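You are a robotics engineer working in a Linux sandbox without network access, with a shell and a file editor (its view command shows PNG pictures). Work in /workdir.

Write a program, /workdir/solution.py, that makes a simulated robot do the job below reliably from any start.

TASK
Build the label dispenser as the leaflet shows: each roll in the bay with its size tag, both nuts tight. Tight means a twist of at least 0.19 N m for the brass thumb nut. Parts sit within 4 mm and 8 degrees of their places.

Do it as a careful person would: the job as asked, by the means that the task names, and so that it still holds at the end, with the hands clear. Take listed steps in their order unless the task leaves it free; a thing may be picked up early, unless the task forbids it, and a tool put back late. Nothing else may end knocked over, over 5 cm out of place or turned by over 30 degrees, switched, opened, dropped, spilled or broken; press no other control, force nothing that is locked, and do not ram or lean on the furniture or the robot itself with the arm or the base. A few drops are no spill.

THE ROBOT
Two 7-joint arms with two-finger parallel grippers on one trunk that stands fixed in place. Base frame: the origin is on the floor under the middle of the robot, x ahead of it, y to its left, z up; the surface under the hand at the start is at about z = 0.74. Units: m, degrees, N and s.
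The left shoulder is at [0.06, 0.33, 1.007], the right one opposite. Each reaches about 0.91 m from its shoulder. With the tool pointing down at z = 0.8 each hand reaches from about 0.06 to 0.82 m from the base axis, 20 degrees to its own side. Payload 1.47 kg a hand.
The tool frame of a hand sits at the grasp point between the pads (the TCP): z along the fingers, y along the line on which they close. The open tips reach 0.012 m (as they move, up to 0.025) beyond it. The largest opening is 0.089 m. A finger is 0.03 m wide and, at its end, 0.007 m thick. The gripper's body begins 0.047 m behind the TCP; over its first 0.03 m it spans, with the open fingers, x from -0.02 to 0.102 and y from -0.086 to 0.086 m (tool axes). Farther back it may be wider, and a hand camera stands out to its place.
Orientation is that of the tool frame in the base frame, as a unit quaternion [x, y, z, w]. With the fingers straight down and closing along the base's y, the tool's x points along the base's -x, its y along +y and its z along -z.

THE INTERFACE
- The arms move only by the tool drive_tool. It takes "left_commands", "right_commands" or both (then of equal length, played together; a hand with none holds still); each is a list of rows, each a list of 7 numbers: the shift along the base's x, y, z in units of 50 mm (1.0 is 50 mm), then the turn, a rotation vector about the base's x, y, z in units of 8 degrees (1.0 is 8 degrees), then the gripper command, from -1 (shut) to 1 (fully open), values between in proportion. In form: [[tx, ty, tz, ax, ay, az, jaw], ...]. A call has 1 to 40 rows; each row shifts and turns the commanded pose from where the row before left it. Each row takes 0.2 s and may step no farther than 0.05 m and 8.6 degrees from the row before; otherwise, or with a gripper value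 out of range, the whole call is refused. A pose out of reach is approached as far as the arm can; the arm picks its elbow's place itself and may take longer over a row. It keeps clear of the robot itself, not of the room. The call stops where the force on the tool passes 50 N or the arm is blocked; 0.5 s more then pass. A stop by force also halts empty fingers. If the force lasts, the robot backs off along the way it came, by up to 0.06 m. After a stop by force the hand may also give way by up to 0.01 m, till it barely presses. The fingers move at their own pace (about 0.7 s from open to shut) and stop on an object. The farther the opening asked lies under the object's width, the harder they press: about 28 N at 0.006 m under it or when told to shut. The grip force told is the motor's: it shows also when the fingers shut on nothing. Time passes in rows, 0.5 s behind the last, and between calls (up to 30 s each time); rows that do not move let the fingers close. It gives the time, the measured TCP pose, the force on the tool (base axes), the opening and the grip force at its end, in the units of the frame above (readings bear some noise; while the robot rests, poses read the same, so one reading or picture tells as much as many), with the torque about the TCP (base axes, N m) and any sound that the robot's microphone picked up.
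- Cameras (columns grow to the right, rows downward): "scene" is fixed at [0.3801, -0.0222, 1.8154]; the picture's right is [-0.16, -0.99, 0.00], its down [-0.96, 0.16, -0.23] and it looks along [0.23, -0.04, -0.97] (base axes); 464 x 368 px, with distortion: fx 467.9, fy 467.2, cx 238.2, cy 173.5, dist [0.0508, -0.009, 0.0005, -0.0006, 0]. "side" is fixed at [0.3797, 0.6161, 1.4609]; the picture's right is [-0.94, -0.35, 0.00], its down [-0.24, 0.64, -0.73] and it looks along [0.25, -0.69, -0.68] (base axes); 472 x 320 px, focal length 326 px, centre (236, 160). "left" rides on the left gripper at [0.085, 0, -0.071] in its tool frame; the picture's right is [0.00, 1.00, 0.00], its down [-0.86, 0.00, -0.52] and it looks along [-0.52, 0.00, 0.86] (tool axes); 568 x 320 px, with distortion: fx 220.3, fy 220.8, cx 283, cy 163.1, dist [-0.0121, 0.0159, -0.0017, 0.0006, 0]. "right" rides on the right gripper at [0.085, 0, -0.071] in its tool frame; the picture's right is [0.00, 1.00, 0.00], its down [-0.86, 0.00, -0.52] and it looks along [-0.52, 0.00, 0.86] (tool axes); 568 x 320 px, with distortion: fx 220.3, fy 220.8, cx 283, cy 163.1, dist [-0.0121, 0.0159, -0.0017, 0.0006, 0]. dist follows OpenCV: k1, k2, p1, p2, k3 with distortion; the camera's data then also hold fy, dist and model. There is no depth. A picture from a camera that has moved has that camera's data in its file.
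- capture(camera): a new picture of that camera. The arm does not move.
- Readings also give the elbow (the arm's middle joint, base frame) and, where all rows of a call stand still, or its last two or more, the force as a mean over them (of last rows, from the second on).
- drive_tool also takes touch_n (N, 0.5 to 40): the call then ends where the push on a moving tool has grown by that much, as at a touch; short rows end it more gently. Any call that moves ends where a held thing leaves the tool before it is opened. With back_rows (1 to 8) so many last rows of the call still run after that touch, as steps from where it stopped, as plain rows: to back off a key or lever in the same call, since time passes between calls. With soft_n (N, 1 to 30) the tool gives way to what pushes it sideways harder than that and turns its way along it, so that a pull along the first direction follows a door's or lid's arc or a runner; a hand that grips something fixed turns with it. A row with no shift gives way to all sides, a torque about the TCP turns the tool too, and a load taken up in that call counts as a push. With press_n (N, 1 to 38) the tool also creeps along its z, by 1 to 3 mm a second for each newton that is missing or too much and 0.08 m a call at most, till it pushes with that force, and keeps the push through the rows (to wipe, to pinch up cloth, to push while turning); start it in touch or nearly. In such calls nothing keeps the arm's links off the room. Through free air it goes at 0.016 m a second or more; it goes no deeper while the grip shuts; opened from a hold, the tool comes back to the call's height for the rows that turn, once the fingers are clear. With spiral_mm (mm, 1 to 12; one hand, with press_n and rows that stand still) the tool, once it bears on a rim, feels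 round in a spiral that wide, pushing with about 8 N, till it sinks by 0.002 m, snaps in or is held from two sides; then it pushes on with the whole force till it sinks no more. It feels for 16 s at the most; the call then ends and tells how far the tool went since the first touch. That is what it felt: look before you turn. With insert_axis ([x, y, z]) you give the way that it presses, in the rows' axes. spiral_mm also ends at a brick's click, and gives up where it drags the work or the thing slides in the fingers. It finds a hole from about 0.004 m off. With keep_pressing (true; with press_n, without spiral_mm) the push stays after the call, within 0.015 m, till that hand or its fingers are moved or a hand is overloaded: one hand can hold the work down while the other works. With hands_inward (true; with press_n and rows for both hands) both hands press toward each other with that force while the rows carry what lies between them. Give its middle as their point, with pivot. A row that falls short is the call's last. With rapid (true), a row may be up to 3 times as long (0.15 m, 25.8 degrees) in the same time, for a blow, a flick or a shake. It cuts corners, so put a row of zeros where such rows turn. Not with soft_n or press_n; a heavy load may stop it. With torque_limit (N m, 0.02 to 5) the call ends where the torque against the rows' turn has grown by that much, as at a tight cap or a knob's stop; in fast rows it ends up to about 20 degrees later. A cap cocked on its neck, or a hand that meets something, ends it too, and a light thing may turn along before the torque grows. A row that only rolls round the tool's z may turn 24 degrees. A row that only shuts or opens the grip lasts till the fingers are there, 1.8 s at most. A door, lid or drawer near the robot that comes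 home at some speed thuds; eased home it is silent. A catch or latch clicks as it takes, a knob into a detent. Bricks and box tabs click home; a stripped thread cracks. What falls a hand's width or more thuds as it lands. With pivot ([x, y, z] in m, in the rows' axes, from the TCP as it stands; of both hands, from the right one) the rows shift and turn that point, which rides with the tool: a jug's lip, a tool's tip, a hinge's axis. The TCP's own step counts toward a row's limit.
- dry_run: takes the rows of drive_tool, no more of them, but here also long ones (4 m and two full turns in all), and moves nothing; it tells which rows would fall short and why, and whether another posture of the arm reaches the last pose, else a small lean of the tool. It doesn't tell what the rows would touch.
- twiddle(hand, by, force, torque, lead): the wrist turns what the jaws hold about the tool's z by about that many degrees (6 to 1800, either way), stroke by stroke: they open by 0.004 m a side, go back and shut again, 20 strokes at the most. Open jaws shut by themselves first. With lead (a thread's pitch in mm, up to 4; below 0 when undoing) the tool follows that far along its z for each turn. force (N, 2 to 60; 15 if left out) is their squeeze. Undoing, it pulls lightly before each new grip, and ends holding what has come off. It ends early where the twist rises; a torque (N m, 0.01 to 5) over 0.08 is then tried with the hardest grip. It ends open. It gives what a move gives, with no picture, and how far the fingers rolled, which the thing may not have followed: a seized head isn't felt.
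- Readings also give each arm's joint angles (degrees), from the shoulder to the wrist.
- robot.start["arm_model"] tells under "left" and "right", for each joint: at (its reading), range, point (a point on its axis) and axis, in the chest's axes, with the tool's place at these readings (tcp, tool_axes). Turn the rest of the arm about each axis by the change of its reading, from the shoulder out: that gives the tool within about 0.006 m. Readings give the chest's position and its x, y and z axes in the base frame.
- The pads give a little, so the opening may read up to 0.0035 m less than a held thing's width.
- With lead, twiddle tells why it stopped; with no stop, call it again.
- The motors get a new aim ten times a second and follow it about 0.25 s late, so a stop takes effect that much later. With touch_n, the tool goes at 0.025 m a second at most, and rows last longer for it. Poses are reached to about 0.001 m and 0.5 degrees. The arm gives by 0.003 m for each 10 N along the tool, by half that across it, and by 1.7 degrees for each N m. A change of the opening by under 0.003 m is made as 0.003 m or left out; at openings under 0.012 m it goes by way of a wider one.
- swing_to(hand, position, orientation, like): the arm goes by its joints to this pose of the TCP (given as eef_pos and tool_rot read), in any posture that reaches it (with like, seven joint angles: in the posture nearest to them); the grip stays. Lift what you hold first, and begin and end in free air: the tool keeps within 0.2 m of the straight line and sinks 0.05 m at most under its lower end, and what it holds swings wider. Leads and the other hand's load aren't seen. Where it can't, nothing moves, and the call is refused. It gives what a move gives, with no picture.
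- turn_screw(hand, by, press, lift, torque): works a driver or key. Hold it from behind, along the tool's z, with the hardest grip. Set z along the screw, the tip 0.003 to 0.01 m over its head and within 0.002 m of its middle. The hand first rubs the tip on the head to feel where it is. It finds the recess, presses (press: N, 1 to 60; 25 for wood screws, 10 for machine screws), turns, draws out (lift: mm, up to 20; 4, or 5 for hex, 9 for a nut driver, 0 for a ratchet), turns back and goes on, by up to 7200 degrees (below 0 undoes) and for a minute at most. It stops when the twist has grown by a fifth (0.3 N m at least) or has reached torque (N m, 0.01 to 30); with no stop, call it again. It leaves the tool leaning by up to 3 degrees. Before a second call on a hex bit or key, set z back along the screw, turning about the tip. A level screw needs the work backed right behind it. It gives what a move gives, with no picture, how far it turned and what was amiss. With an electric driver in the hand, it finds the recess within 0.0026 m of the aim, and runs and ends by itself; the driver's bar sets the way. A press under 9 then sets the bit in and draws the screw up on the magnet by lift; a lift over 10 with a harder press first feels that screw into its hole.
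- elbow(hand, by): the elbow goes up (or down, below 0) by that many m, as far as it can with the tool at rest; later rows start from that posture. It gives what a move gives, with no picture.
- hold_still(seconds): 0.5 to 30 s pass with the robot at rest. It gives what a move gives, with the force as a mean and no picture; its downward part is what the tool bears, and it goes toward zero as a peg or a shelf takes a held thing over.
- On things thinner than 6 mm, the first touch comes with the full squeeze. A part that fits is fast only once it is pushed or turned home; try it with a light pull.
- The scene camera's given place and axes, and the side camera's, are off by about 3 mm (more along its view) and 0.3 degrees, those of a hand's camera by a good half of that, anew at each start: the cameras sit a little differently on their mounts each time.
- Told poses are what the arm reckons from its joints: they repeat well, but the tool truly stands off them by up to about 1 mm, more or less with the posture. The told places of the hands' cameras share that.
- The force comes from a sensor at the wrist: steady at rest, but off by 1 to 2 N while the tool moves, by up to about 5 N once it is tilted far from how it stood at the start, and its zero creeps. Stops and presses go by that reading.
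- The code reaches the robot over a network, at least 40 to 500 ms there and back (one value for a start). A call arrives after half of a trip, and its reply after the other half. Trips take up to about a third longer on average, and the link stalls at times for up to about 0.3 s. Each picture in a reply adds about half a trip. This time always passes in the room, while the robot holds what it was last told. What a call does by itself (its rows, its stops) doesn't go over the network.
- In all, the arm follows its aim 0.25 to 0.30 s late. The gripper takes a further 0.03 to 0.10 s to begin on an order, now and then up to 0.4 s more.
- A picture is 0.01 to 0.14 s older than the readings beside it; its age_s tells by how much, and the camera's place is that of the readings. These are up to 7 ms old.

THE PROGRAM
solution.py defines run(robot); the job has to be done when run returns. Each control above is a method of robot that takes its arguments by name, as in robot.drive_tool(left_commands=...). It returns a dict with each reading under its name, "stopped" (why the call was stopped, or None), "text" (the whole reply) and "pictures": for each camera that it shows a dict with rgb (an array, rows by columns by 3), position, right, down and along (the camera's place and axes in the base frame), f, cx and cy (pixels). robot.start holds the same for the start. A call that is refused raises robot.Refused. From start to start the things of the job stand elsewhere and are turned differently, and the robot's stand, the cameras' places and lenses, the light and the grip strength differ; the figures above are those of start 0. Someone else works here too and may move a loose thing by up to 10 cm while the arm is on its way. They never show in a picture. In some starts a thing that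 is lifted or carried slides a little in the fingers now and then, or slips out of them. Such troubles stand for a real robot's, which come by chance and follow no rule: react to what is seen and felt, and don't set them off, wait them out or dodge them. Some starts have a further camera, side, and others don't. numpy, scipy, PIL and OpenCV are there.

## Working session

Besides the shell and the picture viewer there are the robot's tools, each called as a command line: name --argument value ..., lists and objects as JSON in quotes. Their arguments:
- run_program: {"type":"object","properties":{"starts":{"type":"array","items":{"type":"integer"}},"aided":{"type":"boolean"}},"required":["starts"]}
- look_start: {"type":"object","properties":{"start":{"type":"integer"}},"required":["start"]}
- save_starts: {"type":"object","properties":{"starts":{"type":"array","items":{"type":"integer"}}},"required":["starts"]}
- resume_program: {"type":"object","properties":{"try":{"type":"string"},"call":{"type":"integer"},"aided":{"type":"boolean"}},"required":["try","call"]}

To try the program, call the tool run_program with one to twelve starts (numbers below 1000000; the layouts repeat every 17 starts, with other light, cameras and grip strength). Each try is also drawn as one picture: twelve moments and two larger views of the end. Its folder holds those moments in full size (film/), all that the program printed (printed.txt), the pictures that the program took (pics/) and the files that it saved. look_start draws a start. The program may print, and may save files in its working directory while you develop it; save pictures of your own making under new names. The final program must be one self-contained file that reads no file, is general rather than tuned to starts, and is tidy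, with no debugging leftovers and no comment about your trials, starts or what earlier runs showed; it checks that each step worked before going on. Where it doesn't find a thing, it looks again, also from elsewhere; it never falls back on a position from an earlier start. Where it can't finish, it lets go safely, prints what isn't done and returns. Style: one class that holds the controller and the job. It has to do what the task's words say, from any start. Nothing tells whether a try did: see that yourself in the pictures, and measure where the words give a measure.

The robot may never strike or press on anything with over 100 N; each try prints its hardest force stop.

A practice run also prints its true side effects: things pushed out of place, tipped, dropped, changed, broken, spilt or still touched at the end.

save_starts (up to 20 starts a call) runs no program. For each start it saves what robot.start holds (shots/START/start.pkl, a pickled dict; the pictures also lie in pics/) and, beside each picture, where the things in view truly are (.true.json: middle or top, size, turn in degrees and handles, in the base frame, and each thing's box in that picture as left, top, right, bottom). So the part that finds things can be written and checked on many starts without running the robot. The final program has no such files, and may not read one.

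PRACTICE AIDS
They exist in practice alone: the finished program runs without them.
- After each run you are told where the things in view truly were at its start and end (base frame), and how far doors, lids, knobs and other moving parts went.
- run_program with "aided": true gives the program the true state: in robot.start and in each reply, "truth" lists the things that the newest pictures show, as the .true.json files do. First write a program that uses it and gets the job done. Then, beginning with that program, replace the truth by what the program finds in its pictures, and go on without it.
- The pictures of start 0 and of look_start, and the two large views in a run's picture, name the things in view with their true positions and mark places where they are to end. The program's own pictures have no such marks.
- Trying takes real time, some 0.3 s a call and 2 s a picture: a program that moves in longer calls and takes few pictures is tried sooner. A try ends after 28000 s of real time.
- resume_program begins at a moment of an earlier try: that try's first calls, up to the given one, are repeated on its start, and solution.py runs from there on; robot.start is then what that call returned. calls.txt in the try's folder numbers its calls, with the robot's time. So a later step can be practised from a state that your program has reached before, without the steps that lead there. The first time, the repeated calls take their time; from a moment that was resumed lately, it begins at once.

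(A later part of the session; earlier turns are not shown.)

View /workdir/v/a.png

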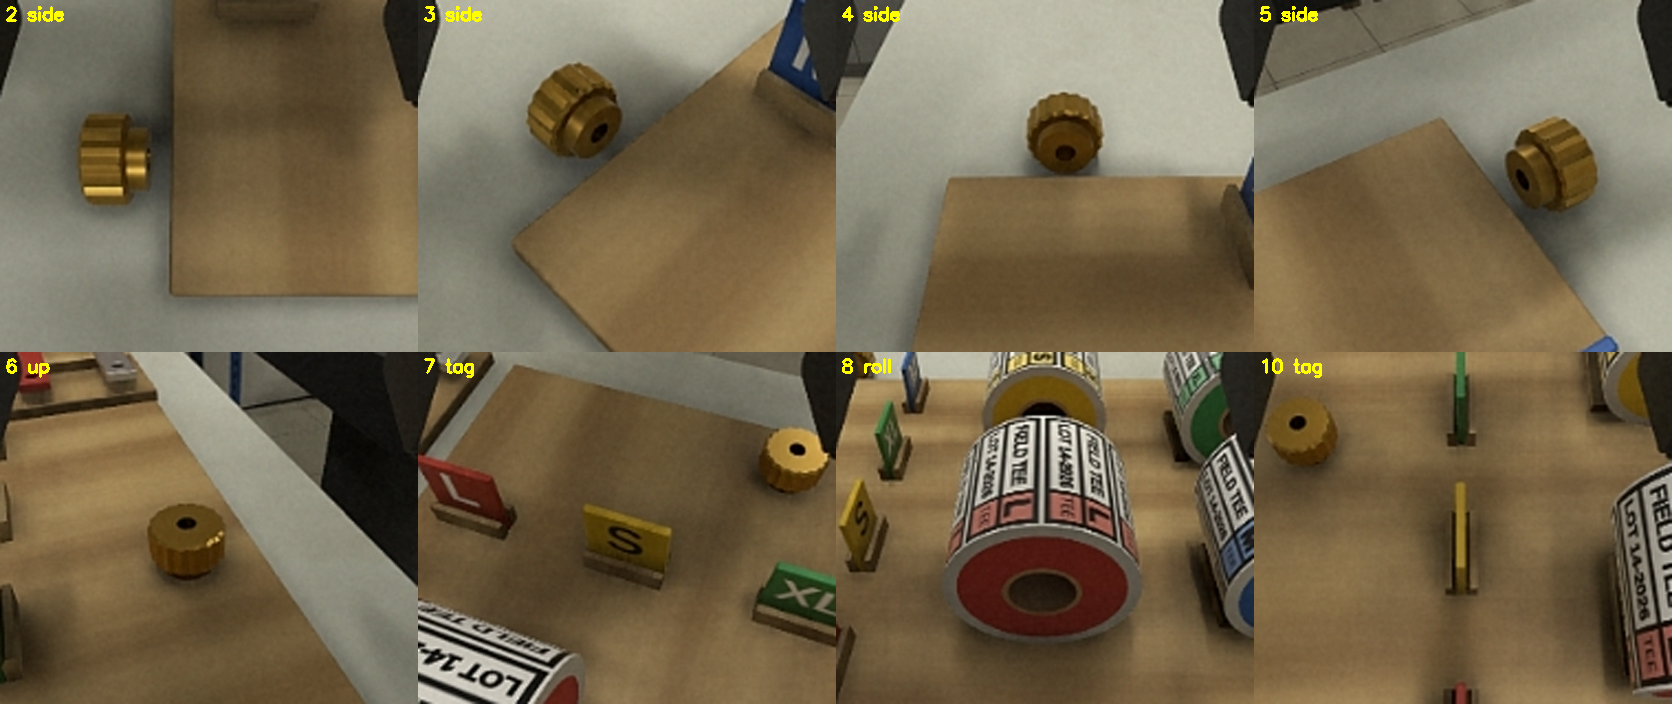

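```bash
cd /workdir && ls && cat src/a_geom.py
```

```text
dev.py
fit1.pkl
fit2.pkl
geo.py
lib0.py
o1
o2
pfit.py
pics
runs
sheet.py
shots
solution.py
src
start0
t1.py
t2.py
t3.py
t4.py
t5.py
t6.py
up.py
v
from types import SimpleNamespace as Record

import cv2
import numpy as np
from scipy.spatial.transform import Rotation

MM = 1e-3
DEG = np.pi / 180
X, Y, Z = np.eye(3)


# ---------------------------------------------------------------- poses

def turn(axis, degrees):
    """Rotation matrix about a unit axis."""
    return cv2.Rodrigues(np.asarray(axis, float) * degrees * DEG)[0]


def pose(position=(0, 0, 0), rotation=None):
    T = np.eye(4)
    T[:3, 3] = position
    if rotation is not None:
        T[:3, :3] = rotation
    return T


def inverse(T):
    return pose(-T[:3, :3].T @ T[:3, 3], T[:3, :3].T)


def apply(T, points):
    return np.asarray(points) @ T[:3, :3].T + T[:3, 3]


def twist(x):
    """Pose from a shift (m) and a rotation vector (rad)."""
    return pose(x[:3], cv2.Rodrigues(np.array(x[3:6], float))[0])


def nudged(T, x):
    """T shifted by x[:3] and turned about its own origin by x[3:], both in the outer frame."""
    return pose(T[:3, 3] + x[:3], cv2.Rodrigues(np.array(x[3:6], float))[0] @ T[:3, :3])


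def shifted(T, shift):
    return pose(T[:3, 3] + shift, T[:3, :3])


def gap(A, B):
    """Shift and rotation vector that take pose A to pose B."""
    return np.r_[B[:3, 3] - A[:3, 3], Rotation.from_matrix(B[:3, :3] @ A[:3, :3].T).as_rotvec()]


def unit(v):
    return v / np.maximum(np.linalg.norm(v, axis=-1, keepdims=True), 1e-12)


def angle(a, b):
    return np.arccos(np.clip(unit(np.asarray(a, float)) @ unit(np.asarray(b, float)), -1, 1)) / DEG


# ---------------------------------------------------------------- solid models (given in mm)

def prism(axis, outline, low, high):
    """Convex piece: an outline in the two other coordinates, drawn out along an axis."""
    outline = np.asarray(outline, float) * MM
    others = [i for i in range(3) if i != axis]
    ends = np.zeros((2, len(outline), 3))
    ends[:, :, others] = outline
    ends[:, :, axis] = np.array([[low], [high]]) * MM
    along = np.eye(3)[axis]
    normals = unit(np.cross(np.roll(ends[0], -1, 0) - ends[0], along))
    normals *= np.sign(((ends[0] - ends[0].mean(0)) * normals).sum(1))[:, None]
    planes = np.vstack([np.c_[normals, (normals * ends[0]).sum(1)],
                        np.r_[-along, -low * MM], np.r_[along, high * MM]])
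    lines = [(a, b) for ring in ends for a, b in zip(ring, np.roll(ring, -1, 0))]
    return Record(planes=planes, lines=lines + list(zip(*ends)), ends=ends, round=None)


def box(x, y, z):
    return prism(2, [(x[0], y[0]), (x[1], y[0]), (x[1], y[1]), (x[0], y[1])], *z)


def cylinder(axis, radius, low, high, centre=(0, 0)):
    a = np.arange(20) * np.pi / 10
    piece = prism(axis, np.c_[np.cos(a), np.sin(a)] * radius + centre, low, high)
    piece.lines = []
    piece.round = Record(ends=piece.ends.mean(1), radius=radius * MM, axis=axis)
    return piece


def circle(axis, centre, radius, step):
    """Points and tangents of a circle about a coordinate axis."""
    n = max(16, int(2 * np.pi * radius / step))
    a = (np.arange(n) + .5)[:, None] * 2 * np.pi / n
    u, v = np.delete(np.eye(3), axis, 0)
    return centre + radius * (np.cos(a) * u + np.sin(a) * v), np.cos(a) * v - np.sin(a) * u


def spaced(a, b, step):
    n = max(1, int(round(np.linalg.norm(b - a) / step)))
    return a + (b - a) * (np.arange(n)[:, None] + .5) / n


def depth(model, points):
    """How far points lie outside a model; below zero inside. Never more than the true distance."""
    heights = points @ model.planes[:, :3].T - model.planes[:, 3]
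    return np.maximum.reduceat(heights, model.first, 1).min(1)


def solid(pieces, holes=(), step=3.):
    """A union of convex pieces, with sample points on its edges and faces.

    holes: (axis, centre, radius) of rims that show in pictures only."""
    step *= MM
    model = Record(planes=np.vstack([p.planes for p in pieces]), step=step,
                   first=np.cumsum([0] + [len(p.planes) for p in pieces[:-1]]),
                   rounds=[p.round for p in pieces if p.round],
                   corners=np.vstack([p.ends.reshape(-1, 3) for p in pieces]))
    points, tangents, skin, normals = [], [], [], []
    for piece in pieces:
        for a, b in piece.lines:
            if np.linalg.norm(b - a) > .6 * step:
                points.append(spaced(a, b, step))
                tangents.append(np.tile(unit(b - a), (len(points[-1]), 1)))
        for end in piece.round.ends if piece.round else ():
            p, t = circle(piece.round.axis, end, piece.round.radius, step)
            points.append(p)
            tangents.append(t)
        low, high = piece.ends
        for a, b, plane in zip(low, np.roll(low, -1, 0), piece.planes):
            side = spaced(a, b, 1.5 * step)[:, None] + spaced(0 * a, high[0] - low[0], 1.5 * step)
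            skin.append(side.reshape(-1, 3))
            normals.append(np.tile(plane[:3], (len(skin[-1]), 1)))
        for ring, plane in zip(piece.ends, piece.planes[-2:]):
            ticks = [spaced(*np.array([[a], [b]]), 1.5 * step)[:, 0] for a, b in zip(ring.min(0), ring.max(0))]
            grid = np.stack(np.meshgrid(*ticks), -1).reshape(-1, 3)
            skin.append(grid[(grid @ piece.planes[:-2, :3].T < piece.planes[:-2, 3]).all(1)])
            normals.append(np.tile(plane[:3], (len(skin[-1]), 1)))
    points, tangents, skin, normals = map(np.vstack, (points, tangents, skin, normals))

    # Seams between flush pieces are no edges: exactly half of a small ring round them is inside.
    u = unit(np.cross(tangents, np.eye(3)[np.abs(tangents).argmin(1)]))
    v = np.cross(tangents, u)
    inside = sum(depth(model, points + .3 * MM * (np.cos(a) * u + np.sin(a) * v)) < 1e-9
                 for a in (np.arange(16) + .5) * np.pi / 8)
    keep = (inside != 8) & (inside < 15)
    rims = [circle(axis, np.array(centre) * MM, radius * MM, step / 2) for axis, centre, radius in holes]
    model.points = np.vstack([points[keep]] + [p for p, _ in rims])
    model.tangents = np.vstack([tangents[keep]] + [t for _, t in rims])
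    bare = depth(model, skin + .3 * MM * normals) > 0
    for axis, centre, radius in holes:
        bare &= np.linalg.norm(skin - np.array(centre) * MM, axis=1) > (radius + 1) * MM
    model.skin, model.normals = skin[bare], normals[bare]
    model.radius = np.linalg.norm(model.corners, axis=1).max()
    return model


def contour(model, eye):
    """Edge points and tangents of a model, with the sides of its cylinders as seen from eye."""
    points, tangents = [model.points], [model.tangents]
    for c in model.rounds:
        axis = np.eye(3)[c.axis]
        out = (eye - c.ends[0]) * (1 - axis)
        ratio = c.radius / max(np.linalg.norm(out), 1e-9)
        if ratio < .9:
            for sign in (-1, 1):
                rim = c.radius * (ratio * unit(out) + sign * np.sqrt(1 - ratio ** 2) * np.cross(axis, unit(out)))
                points.append(spaced(*c.ends, model.step) + rim)
                tangents.append(np.tile(axis, (len(points[-1]), 1)))
    return np.vstack(points), np.vstack(tangents)


def blocked(model, eye, points, grow=-.15 * MM):
    """Which lines of sight from eye to points pass through the model, grown by a margin."""
    rays = points - eye
    along = np.clip(-(rays @ eye) / (rays ** 2).sum(1), 0, 1)
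    near = np.linalg.norm(eye + along[:, None] * rays, axis=1) < model.radius + 2 * abs(grow)
    result = np.zeros(len(points), bool)
    if near.any():
        rate = rays[near] @ model.planes[:, :3].T
        rate[np.abs(rate) < 1e-12] = 1e-12
        t = (model.planes[:, 3] + grow - model.planes[:, :3] @ eye) / rate
        enter = np.maximum.reduceat(np.where(rate < 0, t, 0), model.first, 1)
        leave = np.minimum.reduceat(np.where(rate > 0, t, 1), model.first, 1)
        result[near] = (np.maximum(enter, 0) < np.minimum(leave, 1)).any(1)
    return result
```

```bash
cd /workdir && cat src/c_vision.py && cat dev.py && cat lib0.py && cat t2.py && cat pfit.py
```

```text
# ---------------------------------------------------------------- pictures

def camera_pose(picture):
    axes = np.array([picture['right'], picture['down'], picture['along']], float).T
    return pose(picture['position'], Rotation.from_matrix(axes).as_matrix())


def make_view(picture):
    """A picture with its lens, its told pose and its colour gradients."""
    rgb = np.asarray(picture['rgb'], np.float32)
    tone = cv2.transform(cv2.GaussianBlur(rgb, (0, 0), .6),
                         np.array([[.33, .34, .33], [1., -1., 0], [.5, .5, -1.]], np.float32))
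    level = cv2.GaussianBlur(tone[..., 0] + 25, (0, 0), 4)[..., None]
    return Record(rgb=rgb, told=camera_pose(picture), pose=camera_pose(picture), hand=None, blockers=[],
                  focal=np.array([picture['f'], picture.get('fy', picture['f'])]),
                  centre=np.array([picture['cx'], picture['cy']]),
                  dist=np.asarray(picture.get('dist', np.zeros(5)), float),
                  size=np.array(rgb.shape[1::-1]),
                  slope=[cv2.Sobel(tone, cv2.CV_32F, *d, scale=1 / 8) / level for d in ((1, 0), (0, 1))])


def project(view, points):
    """Pixels of points given in the camera's frame; far outside the picture if they are not in front."""
    z = points[..., 2]
    x, y = points[..., 0] / np.maximum(z, 1e-3), points[..., 1] / np.maximum(z, 1e-3)
    k1, k2, p1, p2, k3 = view.dist
    r2 = np.minimum(x * x + y * y, 4.)
    gain = 1 + r2 * (k1 + r2 * (k2 + r2 * k3))
    pixels = np.stack([x * gain + 2 * p1 * x * y + p2 * (r2 + 2 * x * x),
                       y * gain + p1 * (r2 + 2 * y * y) + 2 * p2 * x * y], -1) * view.focal + view.centre
    return np.where((z > .01)[..., None], np.clip(pixels, -9999, 9999), -9999)


def in_picture(view, pixels, border=3):
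    return ((pixels >= border) & (pixels <= view.size - 1 - border)).all(-1)


def sample(image, pixels):
    """Bilinear values of an image at an array of pixels."""
    flat = pixels.reshape(-1, 2).astype(np.float32)
    rows = max(1, -(-len(flat) // 4096))
    grid = np.resize(flat, (rows * min(4096, max(1, len(flat))), 2)).reshape(rows, -1, 2)
    values = cv2.remap(image, grid, None, cv2.INTER_LINEAR, borderMode=cv2.BORDER_REPLICATE)
    return values.reshape(grid.shape[0] * grid.shape[1], -1)[:len(flat)].reshape(pixels.shape[:-1] + image.shape[2:])


def in_sight(view, points, others):
    """Which points (base frame) the picture shows, given (model, pose, margin) of what may hide them."""
    seen = in_picture(view, project(view, apply(inverse(view.pose), points)))
    for model, T, grow in list(others) + view.blockers:
        back = inverse(T)
        seen[seen] = ~blocked(model, apply(back, view.pose[:3, 3]), apply(back, points[seen]), grow)
    return seen


def visible_edges(view, model, T, others=()):
    """The model's edge points and tangents (its own frame) that a view shows."""
    eye = apply(inverse(T), view.pose[:3, 3])
    points, tangents = contour(model, eye)
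    keep = np.linalg.norm(np.cross(unit(points - eye), tangents), axis=1) > .25
    keep[keep] = in_sight(view, apply(T, points[keep]), [(model, T, -.15 * MM), *others])
    return points[keep], tangents[keep]


def edge_lines(view, T, points, tangents):
    """Pixels and picture normals of edge points; T (one or many) takes them into the camera's frame."""
    R, p = np.swapaxes(T[..., :3, :3], -1, -2), T[..., None, :3, 3]
    pixels = project(view, points @ R + p)
    along = unit(project(view, (points + .5 * MM * tangents) @ R + p) - pixels)
    return pixels, along[..., ::-1] * [-1, 1]


def contrast(view, pixels, normals):
    """Colour gradient along the normals."""
    return sample(view.slope[0], pixels) * normals[..., :1] + sample(view.slope[1], pixels) * normals[..., 1:]


def match_edges(view, pixels, normals, reach):
    """Offset of the likeliest picture edge along each normal, and a weight for it."""
    steps = np.arange(-np.ceil(2 * reach + 1), np.ceil(2 * reach + 1) + .1, .5)
    line = pixels[:, None] + steps[:, None] * normals[:, None]
    side = 1.2 * normals[:, None, ::-1] * [1, -1]
    profile = np.linalg.norm(sum(contrast(view, line + k * side, normals[:, None]) for k in (-1, 0, 1)) / 3, axis=2)
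    left, mid, right = profile[:, :-2], profile[:, 1:-1], profile[:, 2:]
    offsets = steps[1:-1] + .25 * (left - right) / np.minimum(left - 2 * mid + right, -1e-9)
    strength = mid ** 2 / (mid ** 2 + .05 ** 2) * ((mid > left) & (mid >= right) & (mid > .012))
    best = (strength * np.exp(-.5 * (steps[1:-1] / reach) ** 2)).argmax(1)
    rows = np.arange(len(pixels))
    weight = strength[rows, best] * in_picture(view, pixels)
    return np.where(weight > 0, offsets[rows, best], 0), weight


def align(terms, transforms, spread, reaches=(2.5, 2, 1.5, 1.2, 1, .8, .7, .7)):
    """Robust Gauss-Newton fit of model edges to picture edges.

    terms: (view, points, tangents); transforms(x) gives each term's camera-from-model pose;
    spread: prior standard deviations of x about zero. Returns x, its covariance, and for
    each term the share of points that found their edge."""
    spread = np.asarray(spread, float)
    x = np.zeros(len(spread))
    for reach in reaches:
        now = transforms(x)
        moved = [transforms(x + d) for d in np.diag(spread * 1e-3)]
        H, g, support = np.eye(len(x)), -x / spread, []
        for k, (view, points, tangents) in enumerate(terms):
            if not len(points):
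                support.append(0.)
                continue
            pixels, normals = edge_lines(view, now[k], points, tangents)
            offset, weight = match_edges(view, pixels, normals, reach)
            support.append(np.mean((weight > .15) & (np.abs(offset) < 1)))
            J = np.zeros((len(points), len(x)))
            for j, other in enumerate(moved):
                if not np.array_equal(other[k], now[k]):
                    J[:, j] = ((project(view, apply(other[k], points)) - pixels) * normals).sum(1) * 1e3
            weight = weight / (1 + (offset / reach) ** 2) ** 2
            H += J.T @ (J * weight[:, None])
            g += J.T @ (offset * weight)
        x = x + np.linalg.solve(H, g) * spread
    return x, np.linalg.inv(H) * np.outer(spread, spread), support
import pickle,glob,sys
for _f in sorted(glob.glob('/workdir/src/[a-y]_*.py')): exec(compile(open(_f).read(),_f,'exec'))
np.set_printoptions(suppress=True,precision=2,linewidth=200)
def load(run):
    V=[]
    for d in pickle.load(open(run+'/shots.pkl','rb')):
        v=make_view(d); v.d=d; v.name=d.get('name',''); v.hand=d['cam'] if d['cam'] in('left','right') else None; V.append(v)
    return V
def draw(v,items,s=3,crop=None,others=(),flip=True,gain=1.,col=None):
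    im=np.clip(v.rgb*gain,0,255).astype(np.uint8)[:,:,::-1]
    im=cv2.resize(np.ascontiguousarray(im),None,fx=s,fy=s,interpolation=cv2.INTER_CUBIC); allp=[]
    for k,(m,T) in enumerate(items):
        p,t=visible_edges(v,m,T,others)
        if not len(p): continue
        uv=project(v,apply(inverse(v.pose)@T,p)); allp.append(uv)
        for u in (uv+.5)*s-.5: cv2.circle(im,(int(u[0]*16),int(u[1]*16)),14,col or [(0,255,0),(255,0,255),(0,255,255),(255,255,0)][k%4],-1,cv2.LINE_AA,4)
    if crop is not None:
        if isinstance(crop,tuple) and len(crop)==3:
            c=project(v,apply(inverse(v.pose),crop[0])); w,h=crop[1:]
            x0=int(np.clip(c[0]-w/2,0,v.size[0]-w)); y0=int(np.clip(c[1]-h/2,0,v.size[1]-h)); crop=(x0,y0,x0+w,y0+h)
        im=im[int(crop[1]*s):int(crop[3]*s),int(crop[0]*s):int(crop[2]*s)]
    return np.ascontiguousarray(im[::-1,::-1]) if flip and v.hand else im
def tile(ims,c,out='v/a.png'):
    H=max(i.shape[0] for i in ims);W=max(i.shape[1] for i in ims)
    ims=[cv2.copyMakeBorder(i,0,H-i.shape[0],0,W-i.shape[1],0) for i in ims]
    while len(ims)%c: ims.append(ims[0]*0)
    cv2.imwrite(out,np.vstack([np.hstack(ims[i:i+c]) for i in range(0,len(ims),c)]))
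def rect(v,o,a,b,ra,rb,s=6,gain=1.,g=10):
    """plane rectification: o origin (m), axes a (right), b (up), ranges in mm, s px/mm, with grid ticks"""
    A,B=np.meshgrid(np.arange(ra[0],ra[1],1/s),np.arange(rb[1],rb[0],-1/s))
    P=np.array(o)+(A[...,None]*a+B[...,None]*b)*MM
    uv=project(v,apply(inverse(v.pose),P)).astype(np.float32)
    im=np.clip(cv2.remap(v.rgb,uv,None,cv2.INTER_CUBIC)*gain,0,255).astype(np.uint8)[:,:,::-1].copy()
    for i in range(-(-ra[0]//g)*g,ra[1],g):
        cv2.putText(im,str(i),(int((i-ra[0])*s),10),0,.35,(0,255,0))
        for j in range(-(-rb[0]//g)*g,rb[1],g):
            cv2.drawMarker(im,(int((i-ra[0])*s),int((rb[1]-j)*s)),(0,255,0),0,5)
    for j in range(-(-rb[0]//g)*g,rb[1],g): cv2.putText(im,str(j),(0,int((rb[1]-j)*s)),0,.35,(0,255,0))
    return im
import numpy as np, pickle, cv2, os, time
from scipy.spatial.transform import Rotation as Rot
DOWN=np.diag([-1.,1,-1])
def ori(yaw=0,pitch=0,roll=0):
    # pitch>0: fingers point forward
    return Rot.from_euler('z',yaw,degrees=True).as_matrix()@Rot.from_euler('y',-pitch,degrees=True).as_matrix()@Rot.from_euler('x',roll,degrees=True).as_matrix()@DOWN
class X:
    def __init__(s,robot):
        s.r=robot; s.st=dict(robot.start); s.jaw={'left':1.,'right':1.}; s.shots=[]
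    def pose(s,h): return np.array(s.st[h+'_eef_pos']),Rot.from_quat(s.st[h+'_tool_rot']).as_matrix()
    def upd(s,r):
        s.st.update(r); return r
    def move(s,h,p=None,R=None,w=None,step=0.04,hold=1,**kw):
        p0,R0=s.pose(h)
        p=p0 if p is None else np.array(p,float); R=R0 if R is None else R
        if w is not None: s.jaw[h]=float(np.clip(w/0.089*2-1,-1,1))
        rv=Rot.from_matrix(R@R0.T).as_rotvec(degrees=True); d=p-p0
        n=int(max(1,np.ceil(np.linalg.norm(d)/step),np.ceil(np.linalg.norm(rv)/8)))
        rows=[[*(d/n/0.05),*(rv/n/8),s.jaw[h]]]*n+[[0]*6+[s.jaw[h]]]*hold
        rows=[[float(v) for v in r] for r in rows]
        while rows:
            r=s.upd(s.r.drive_tool(**{h+'_commands':rows[:40]},**kw)); rows=rows[40:]
            if r['stopped']: print('STOP',r['stopped']); break
        p1,R1=s.pose(h)
        print(h,'t',r['time_s'],'err',np.round((p1-p)*1000,1),np.round(Rot.from_matrix(R1@R.T).as_rotvec(degrees=True),1),'F',r[h+'_wrist_force'],'T',r[h+'_torque'],'w',r[h+'_opening'],r[h+'_grasp_force'],'q',r[h+'_joint angles'],list(r.get('pictures',{})))
        return r
    def snap(s,cam,name=''):
        r=s.upd(s.r.capture(camera=cam))
        d=dict(r['pictures'][cam]); d['name']=name; d['cam']=cam
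        d['st']={k:v for k,v in r.items() if k not in('pictures',)}
        s.shots.append(d); return d
    def save(s): pickle.dump(s.shots,open('shots.pkl','wb'))
    def view(s,h,target,dist,yaw=0,pitch=0,roll=0,name=''):
        R=ori(yaw,pitch,roll)
        c=np.array(target)-dist*(R@[-.518,0,.855])
        s.move(h,c-R@[.085,0,-.071],R); return s.snap(h,name)
from pfit import *
import functools
def mir(s,a,b): return tuple(sorted((s*a,s*b)))
@functools.cache
def cheek(nc,nw,nb,cw,ch):
    ps=[box((-55,55),(-2,2),(0,nb))]
    a,b=nc-nw,nc+nw
    ps.append(prism(1,[(-a,nb),(a,nb),(a,54-ch),(a-cw,54),(cw-a,54),(-a,54-ch)],-2,2))
    for s in(-1,1): ps.append(prism(1,[(s*x,z) for x,z in[(b,nb),(55,nb),(55,51),(52,54),(b+cw,54),(b,54-ch)]],-2,2))
    return solid(ps)
@functools.cache
def div(l,h): return solid([prism(1,[(-55,h),(55,h),(55,51),(52,54),(-52,54),(-55,51)],-2,2)]+[box(mir(s,l,55),(-2,2),(0,h)) for s in(-1,1)])
@functools.cache
def plate(th): return solid([box((-95,95),(-155,155),(0,th))])
@functools.cache
def stud(r,h,sr): return solid([cylinder(2,r,6,h),cylinder(2,sr,h,44.5)],step=2)
@functools.cache
def sock(wo,wi,hs,l0,l1,e0,e1,th):
    return solid([box(mir(s,l0,l1),mir(q,wi,wo),(th,hs)) for s in(-1,1) for q in(-1,1)]+[box(mir(s,e0,e1),(-wo,wo),(th,hs)) for s in(-1,1)],step=2)
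@functools.cache
def slot(wo,wi,hs,l1,e0,e1,th):
    return solid([box(mir(q,wi,wo),(-l1,l1),(th,hs)) for q in(-1,1)]+[box((-wo,wo),mir(s,e0,e1),(th,hs)) for s in(-1,1)],step=2)
@functools.cache
def strip(L,w,t,hy,hr): return solid([box((-w,w),(-L,L),(-t,0))],[(2,(0,s*hy,0),hr) for s in(-1,1)])
@functools.cache
def roller(L,jr): return solid([cylinder(0,8,-L,L),cylinder(0,jr,-143,143)])
def build(P,B):
    p=Record(**P); at=lambda x,y,z:pose(np.array(B)+np.array([x,y,z])*MM)
    S=[(plate(p.th),at(0,0,0))]
    S+=[(cheek(p.nc,p.nw,p.nb,p.cw,p.ch),at(-115,y,8)) for y in(-200,-245)]
    S+=[(div(p.dl,p.dh),at(35,y,8)) for y in(-200,-245,-290)]
    S+=[(stud(p.pr,p.ph,p.sr),at(p.sx,s*p.sy,0)) for s in(-1,1)]
    S+=[(sock(p.wo,p.wi,p.hs,p.l0,p.l1,p.e0,p.e1,p.th),at(p.cx,y,0)) for y in(-p.y2,-p.y1,0,p.y1,p.y2)]
    S+=[(slot(p.two,p.twi,p.ths,p.tl1,p.te0,p.te1,p.th),at(p.tx,y,0)) for y in(-p.t2,-p.t1,p.t1,p.t2)]
    S+=[(strip(p.L,p.w,p.rt,p.hy,p.hr),at(p.rx,0,p.rz)),(strip(p.L2,p.w2,p.at,p.hy,p.hr2),at(p.ax,0,p.az))]
    S+=[(roller(p.RL,p.jr),at(-40,y,24)) for y in(-345,-395)]
    return S
P=dict(th=6,nc=24,nw=4.5,nb=16.5,cw=3,ch=6,dl=35,dh=34,pr=8,ph=18,sr=3,sx=-57,sy=140,wo=6.5,wi=3.5,hs=20,l0=39,l1=55,e0=56.5,e1=59.5,cx=33,y1=66.5,y2=133,two=5.5,twi=3,ths=14,tl1=15,te0=16.5,te1=19,tx=-85,t1=33.25,t2=99.75,L=151,w=9,rt=4,hy=140,hr=3.8,rx=-140,rz=21,L2=151,w2=9,at=4,hr2=3.8,ax=-190,az=21,RL=130,jr=4)
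if __name__=='__main__':
    V=load('runs/005_start0')[:14]; U=load('runs/003_start5')[9:23]
    M=[np.array([-2,1.5,-1.,4,0,0])*1e-3,np.zeros(6)]
    G=[(V,(.65,-.1,.74)),(U,(.5,0,.74))]
    pfit(G,build,P,{k:0 for k in P},M,(4,4,3,3,2,2))
    P=pfit(G,build,P,{},M,(2.5,2,1.5,1.2,1,1,.8,.7))
    pickle.dump((P,M,[[v.pose for v in g[0]] for g in G]),open('fit1.pkl','wb'))
from dev import *
MOUNT0=pose([.085,0,-.071],np.array([[0,1,0],[-.856,0,-.517],[-.517,0,.856]]).T)
fing0=solid([box((-19,19),(s*62-20,s*62+20),(-60,15)) for s in(-1,1)])
def pfit(groups,build,P,sig,mounts,reaches=(3,2.5,2,1.5,1.5,1,1,.8,.7,.7),arm=3e-4,verbose=True,own=None):
    """groups: list of (views, extra) ; build(P,extra)-> list of (model,T); mounts: list of 6-vectors per group"""
    keys=[k for k in P if sig.get(k,1.5)>0]; P=dict(P); P0=dict(P)
    for reach in reaches:
        nv=sum(len(g[0]) for g in groups); n=len(keys)+6*len(groups)+6*nv
        sp=np.r_[[sig.get(k,1.5) for k in keys],np.tile([2e-3]*3+[3e-3]*3,len(groups)),np.tile([arm]*3+[arm*2]*3,nv)]
        x0=np.zeros(n); x0[:len(keys)]=[P[k]-P0[k] for k in keys]
        H=np.eye(n); g=np.zeros(n); iv=0; sup={}
        for gi,(views,ex) in enumerate(groups):
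            S=build(P,ex); SD=[build({**P,k:P[k]+1e-4},ex) for k in keys]
            im=len(keys)+6*gi; x0[im:im+6]=mounts[gi]
            for v in views:
                ia=len(keys)+6*len(groups)+6*iv; iv+=1
                if not hasattr(v,'dx'): v.dx=np.zeros(6)
                x0[ia:ia+6]=v.dx; v.ia=ia
                cam=lambda m,d: nudged(v.told@twist(m),d)
                v.pose=cam(mounts[gi],v.dx)
                if own is None: v.blockers=[(fing0,v.told@inverse(MOUNT0),0)]
                for oi,(m,T) in enumerate(S):
                    eye=apply(inverse(T),v.pose[:3,3]); p,t=contour(m,eye)
                    keep=np.linalg.norm(np.cross(unit(p-eye),t),axis=1)>.25
                    keep&=in_sight(v,apply(T,p),[(a,b,-.15*MM if a is m and b is T else 0) for a,b in S])
                    if keep.sum()<3: continue
                    p,t=p[keep],t[keep]; C=inverse(v.pose)
                    uv,nn=edge_lines(v,C@T,p,t); off,w=match_edges(v,uv,nn,reach)
                    sup.setdefault(oi,[]).append(np.c_[off,w])
                    w=w/(1+(off/reach)**2)**2
                    J=np.zeros((len(p),n)); f=lambda C,q:((project(v,apply(C,q))-uv)*nn).sum(1)
                    for j,s in enumerate(SD):
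                        q=contour(s[oi][0],eye)[0]
                        if len(q)==len(keep): J[:,j]=f(C@s[oi][1],q[keep])/1e-4
                    for j,d in enumerate(np.eye(6)*1e-6):
                        J[:,im+j]=f(inverse(cam(mounts[gi]+d,v.dx))@T,p)/1e-6
                        J[:,ia+j]=f(inverse(cam(mounts[gi],v.dx+d))@T,p)/1e-6
                    J*=sp; H+=J.T@(J*w[:,None]); g+=J.T@(off*w)
        dx=np.linalg.solve(H,g-x0/sp)*sp; sd=np.sqrt(np.diag(np.linalg.inv(H)))*sp
        for j,k in enumerate(keys): P[k]+=dx[j]
        for gi,(views,ex) in enumerate(groups):
            mounts[gi]=mounts[gi]+dx[len(keys)+6*gi:][:6]
            for v in views: v.dx=v.dx+dx[v.ia:v.ia+6]; v.pose=nudged(v.told@twist(mounts[gi]),v.dx)
    if verbose:
        print(' '.join(f'{k}={P[k]:.2f}±{sd[j]:.2f}' for j,k in enumerate(keys)))
        print('mounts',np.array(mounts)*1000); print('arm sd',np.std([v.dx for g in groups for v in g[0]],0)*1000)
        print({k:round(float(np.mean((np.abs(np.vstack(s)[:,0])<1)&(np.vstack(s)[:,1]>.15))),2) for k,s in sup.items()})
    return P
```

View /workdir/start0/pics/000_scene.png

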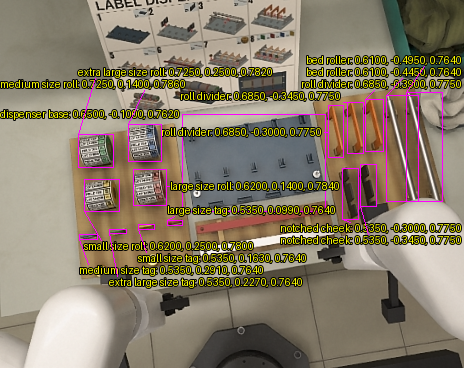

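```bash
cd /workdir && cat solution.py && cat sheet.py && cat geo.py && export OMP_NUM_THREADS=1 OPENBLAS_NUM_THREADS=1 && python sheet.py runs/007_start6 v/a.png 1.4 2 0 1 2 3 4 5 6 7 && python sheet.py runs/003_start5 v/b.png 1.5 2 0 1 2 3 4 5
```

```text
import numpy as np, pickle, cv2, os, time
from scipy.spatial.transform import Rotation as Rot
DOWN=np.diag([-1.,1,-1])
def ori(yaw=0,pitch=0,roll=0):
    # pitch>0: fingers point forward
    return Rot.from_euler('z',yaw,degrees=True).as_matrix()@Rot.from_euler('y',-pitch,degrees=True).as_matrix()@Rot.from_euler('x',roll,degrees=True).as_matrix()@DOWN
class X:
    def __init__(s,robot):
        s.r=robot; s.st=dict(robot.start); s.jaw={'left':1.,'right':1.}; s.shots=[]
    def pose(s,h): return np.array(s.st[h+'_eef_pos']),Rot.from_quat(s.st[h+'_tool_rot']).as_matrix()
    def upd(s,r):
        s.st.update(r); return r
    def move(s,h,p=None,R=None,w=None,step=0.04,hold=1,**kw):
        p0,R0=s.pose(h)
        p=p0 if p is None else np.array(p,float); R=R0 if R is None else R
        if w is not None: s.jaw[h]=float(np.clip(w/0.089*2-1,-1,1))
        rv=Rot.from_matrix(R@R0.T).as_rotvec(degrees=True); d=p-p0
        n=int(max(1,np.ceil(np.linalg.norm(d)/step),np.ceil(np.linalg.norm(rv)/8)))
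        rows=[[*(d/n/0.05),*(rv/n/8),s.jaw[h]]]*n+[[0]*6+[s.jaw[h]]]*hold
        rows=[[float(v) for v in r] for r in rows]
        while rows:
            r=s.upd(s.r.drive_tool(**{h+'_commands':rows[:40]},**kw)); rows=rows[40:]
            if r['stopped']: print('STOP',r['stopped']); break
        p1,R1=s.pose(h)
        print(h,'t',r['time_s'],'err',np.round((p1-p)*1000,1),np.round(Rot.from_matrix(R1@R.T).as_rotvec(degrees=True),1),'F',r[h+'_wrist_force'],'T',r[h+'_torque'],'w',r[h+'_opening'],r[h+'_grasp_force'],'q',r[h+'_joint angles'],list(r.get('pictures',{})))
        return r
    def snap(s,cam,name=''):
        r=s.upd(s.r.capture(camera=cam))
        d=dict(r['pictures'][cam]); d['name']=name; d['cam']=cam
        d['st']={k:v for k,v in r.items() if k not in('pictures',)}
        s.shots.append(d); return d
    def save(s): pickle.dump(s.shots,open('shots.pkl','wb'))
    def view(s,h,target,dist,yaw=0,pitch=0,roll=0,name=''):
        R=ori(yaw,pitch,roll)
        c=np.array(target)-dist*(R@[-.518,0,.855])
        s.move(h,c-R@[.085,0,-.071],R); return s.snap(h,name)
def run(robot):
    x=X(robot); B=np.array([.55,0,.74]); h='left'
    P=lambda a,b,c:B+np.array([a,b,c])*1e-3
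    x.move('right',[.35,-.35,1.0],ori())
    x.view(h,P(-20,100,0),.25,name='cal')
    x.view(h,P(-150,300,10),.2,name='nuts')
    x.view(h,P(-175,410,10),.14,pitch=-20,name='side')
    x.view(h,P(-175,410,10),.13,yaw=45,name='side')
    x.view(h,P(-175,410,10),.15,yaw=90,pitch=15,name='side')
    x.view(h,P(-175,410,10),.14,yaw=150,pitch=5,name='side')
    x.move(h,P(-150,400,160),ori(200))
    x.view(h,P(-185,310,15),.17,yaw=250,pitch=20,name='up')
    x.view(h,P(-115,263,25),.17,yaw=200,pitch=0,name='tag')
    x.move(h,P(-100,300,200),ori(90))
    x.view(h,P(-30,240,40),.2,yaw=90,pitch=10,name='roll')
    x.view(h,P(20,300,40),.25,yaw=90,pitch=-10,name='roll')
    x.view(h,P(-115,263,25),.17,yaw=90,pitch=-10,name='tag')
    x.save()
import sys,pickle,cv2,numpy as np
# sheet.py run out scale cols idx...
a=sys.argv
S=pickle.load(open(a[1]+'/shots.pkl','rb')); s=float(a[3]); c=int(a[4])
ims=[]
for k in a[5:]:
    crop=None
    if ':' in k: k,cr=k.split(':'); crop=list(map(int,cr.split(',')))
    d=S[int(k)]; im=d['rgb'][:,:,::-1]
    if d['cam'] in('left','right'): im=im[::-1,::-1]
    if crop: im=im[crop[1]:crop[3],crop[0]:crop[2]]
    im=cv2.resize(np.ascontiguousarray(im),None,fx=s,fy=s,interpolation=cv2.INTER_CUBIC)
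    cv2.putText(im,k+' '+d['name'],(5,20),0,.6,(0,255,255),2); ims.append(im)
H=max(i.shape[0] for i in ims);W=max(i.shape[1] for i in ims)
ims=[cv2.copyMakeBorder(i,0,H-i.shape[0],0,W-i.shape[1],0) for i in ims]
while len(ims)%c: ims.append(ims[0]*0)
cv2.imwrite(a[2],np.vstack([np.hstack(ims[i:i+c]) for i in range(0,len(ims),c)]))
import numpy as np,cv2,json,pickle
def proj(pic,P):
    P=np.asarray(P,float); R=np.array([pic['right'],pic['down'],pic['along']]); c=(P-pic['position'])@R.T
    x=c[...,0]/c[...,2]; y=c[...,1]/c[...,2]
    k1,k2,p1,p2,k3=pic.get('dist',[0]*5); r2=x*x+y*y; g=1+k1*r2+k2*r2*r2+k3*r2**3
    xd=x*g+2*p1*x*y+p2*(r2+2*x*x); yd=y*g+p1*(r2+2*y*y)+2*p2*x*y
    return np.stack([pic['f']*xd+pic['cx'],pic.get('fy',pic['f'])*yd+pic['cy']],-1)
def ortho(pic,x0,x1,y0,y1,z,res):
    xs=np.arange(x1,x0,-res); ys=np.arange(y1,y0,-res)
    X,Y=np.meshgrid(xs,ys,indexing='ij'); uv=proj(pic,np.stack([X,Y,X*0+z],-1)).astype(np.float32)
    return cv2.remap(pic['rgb'],uv[...,0],uv[...,1],cv2.INTER_CUBIC)
def truth(i):
    th={}
    for c in ['scene','left','right','side']:
        try:
            for t in json.load(open(f'shots/{i}/pics/000_{c}.true.json'))['things']: th[(t['name'],tuple(t['centre']))]=t
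        except FileNotFoundError: pass
    return list(th.values())
def start(i): return pickle.load(open(f'shots/{i}/start.pkl','rb'))
```

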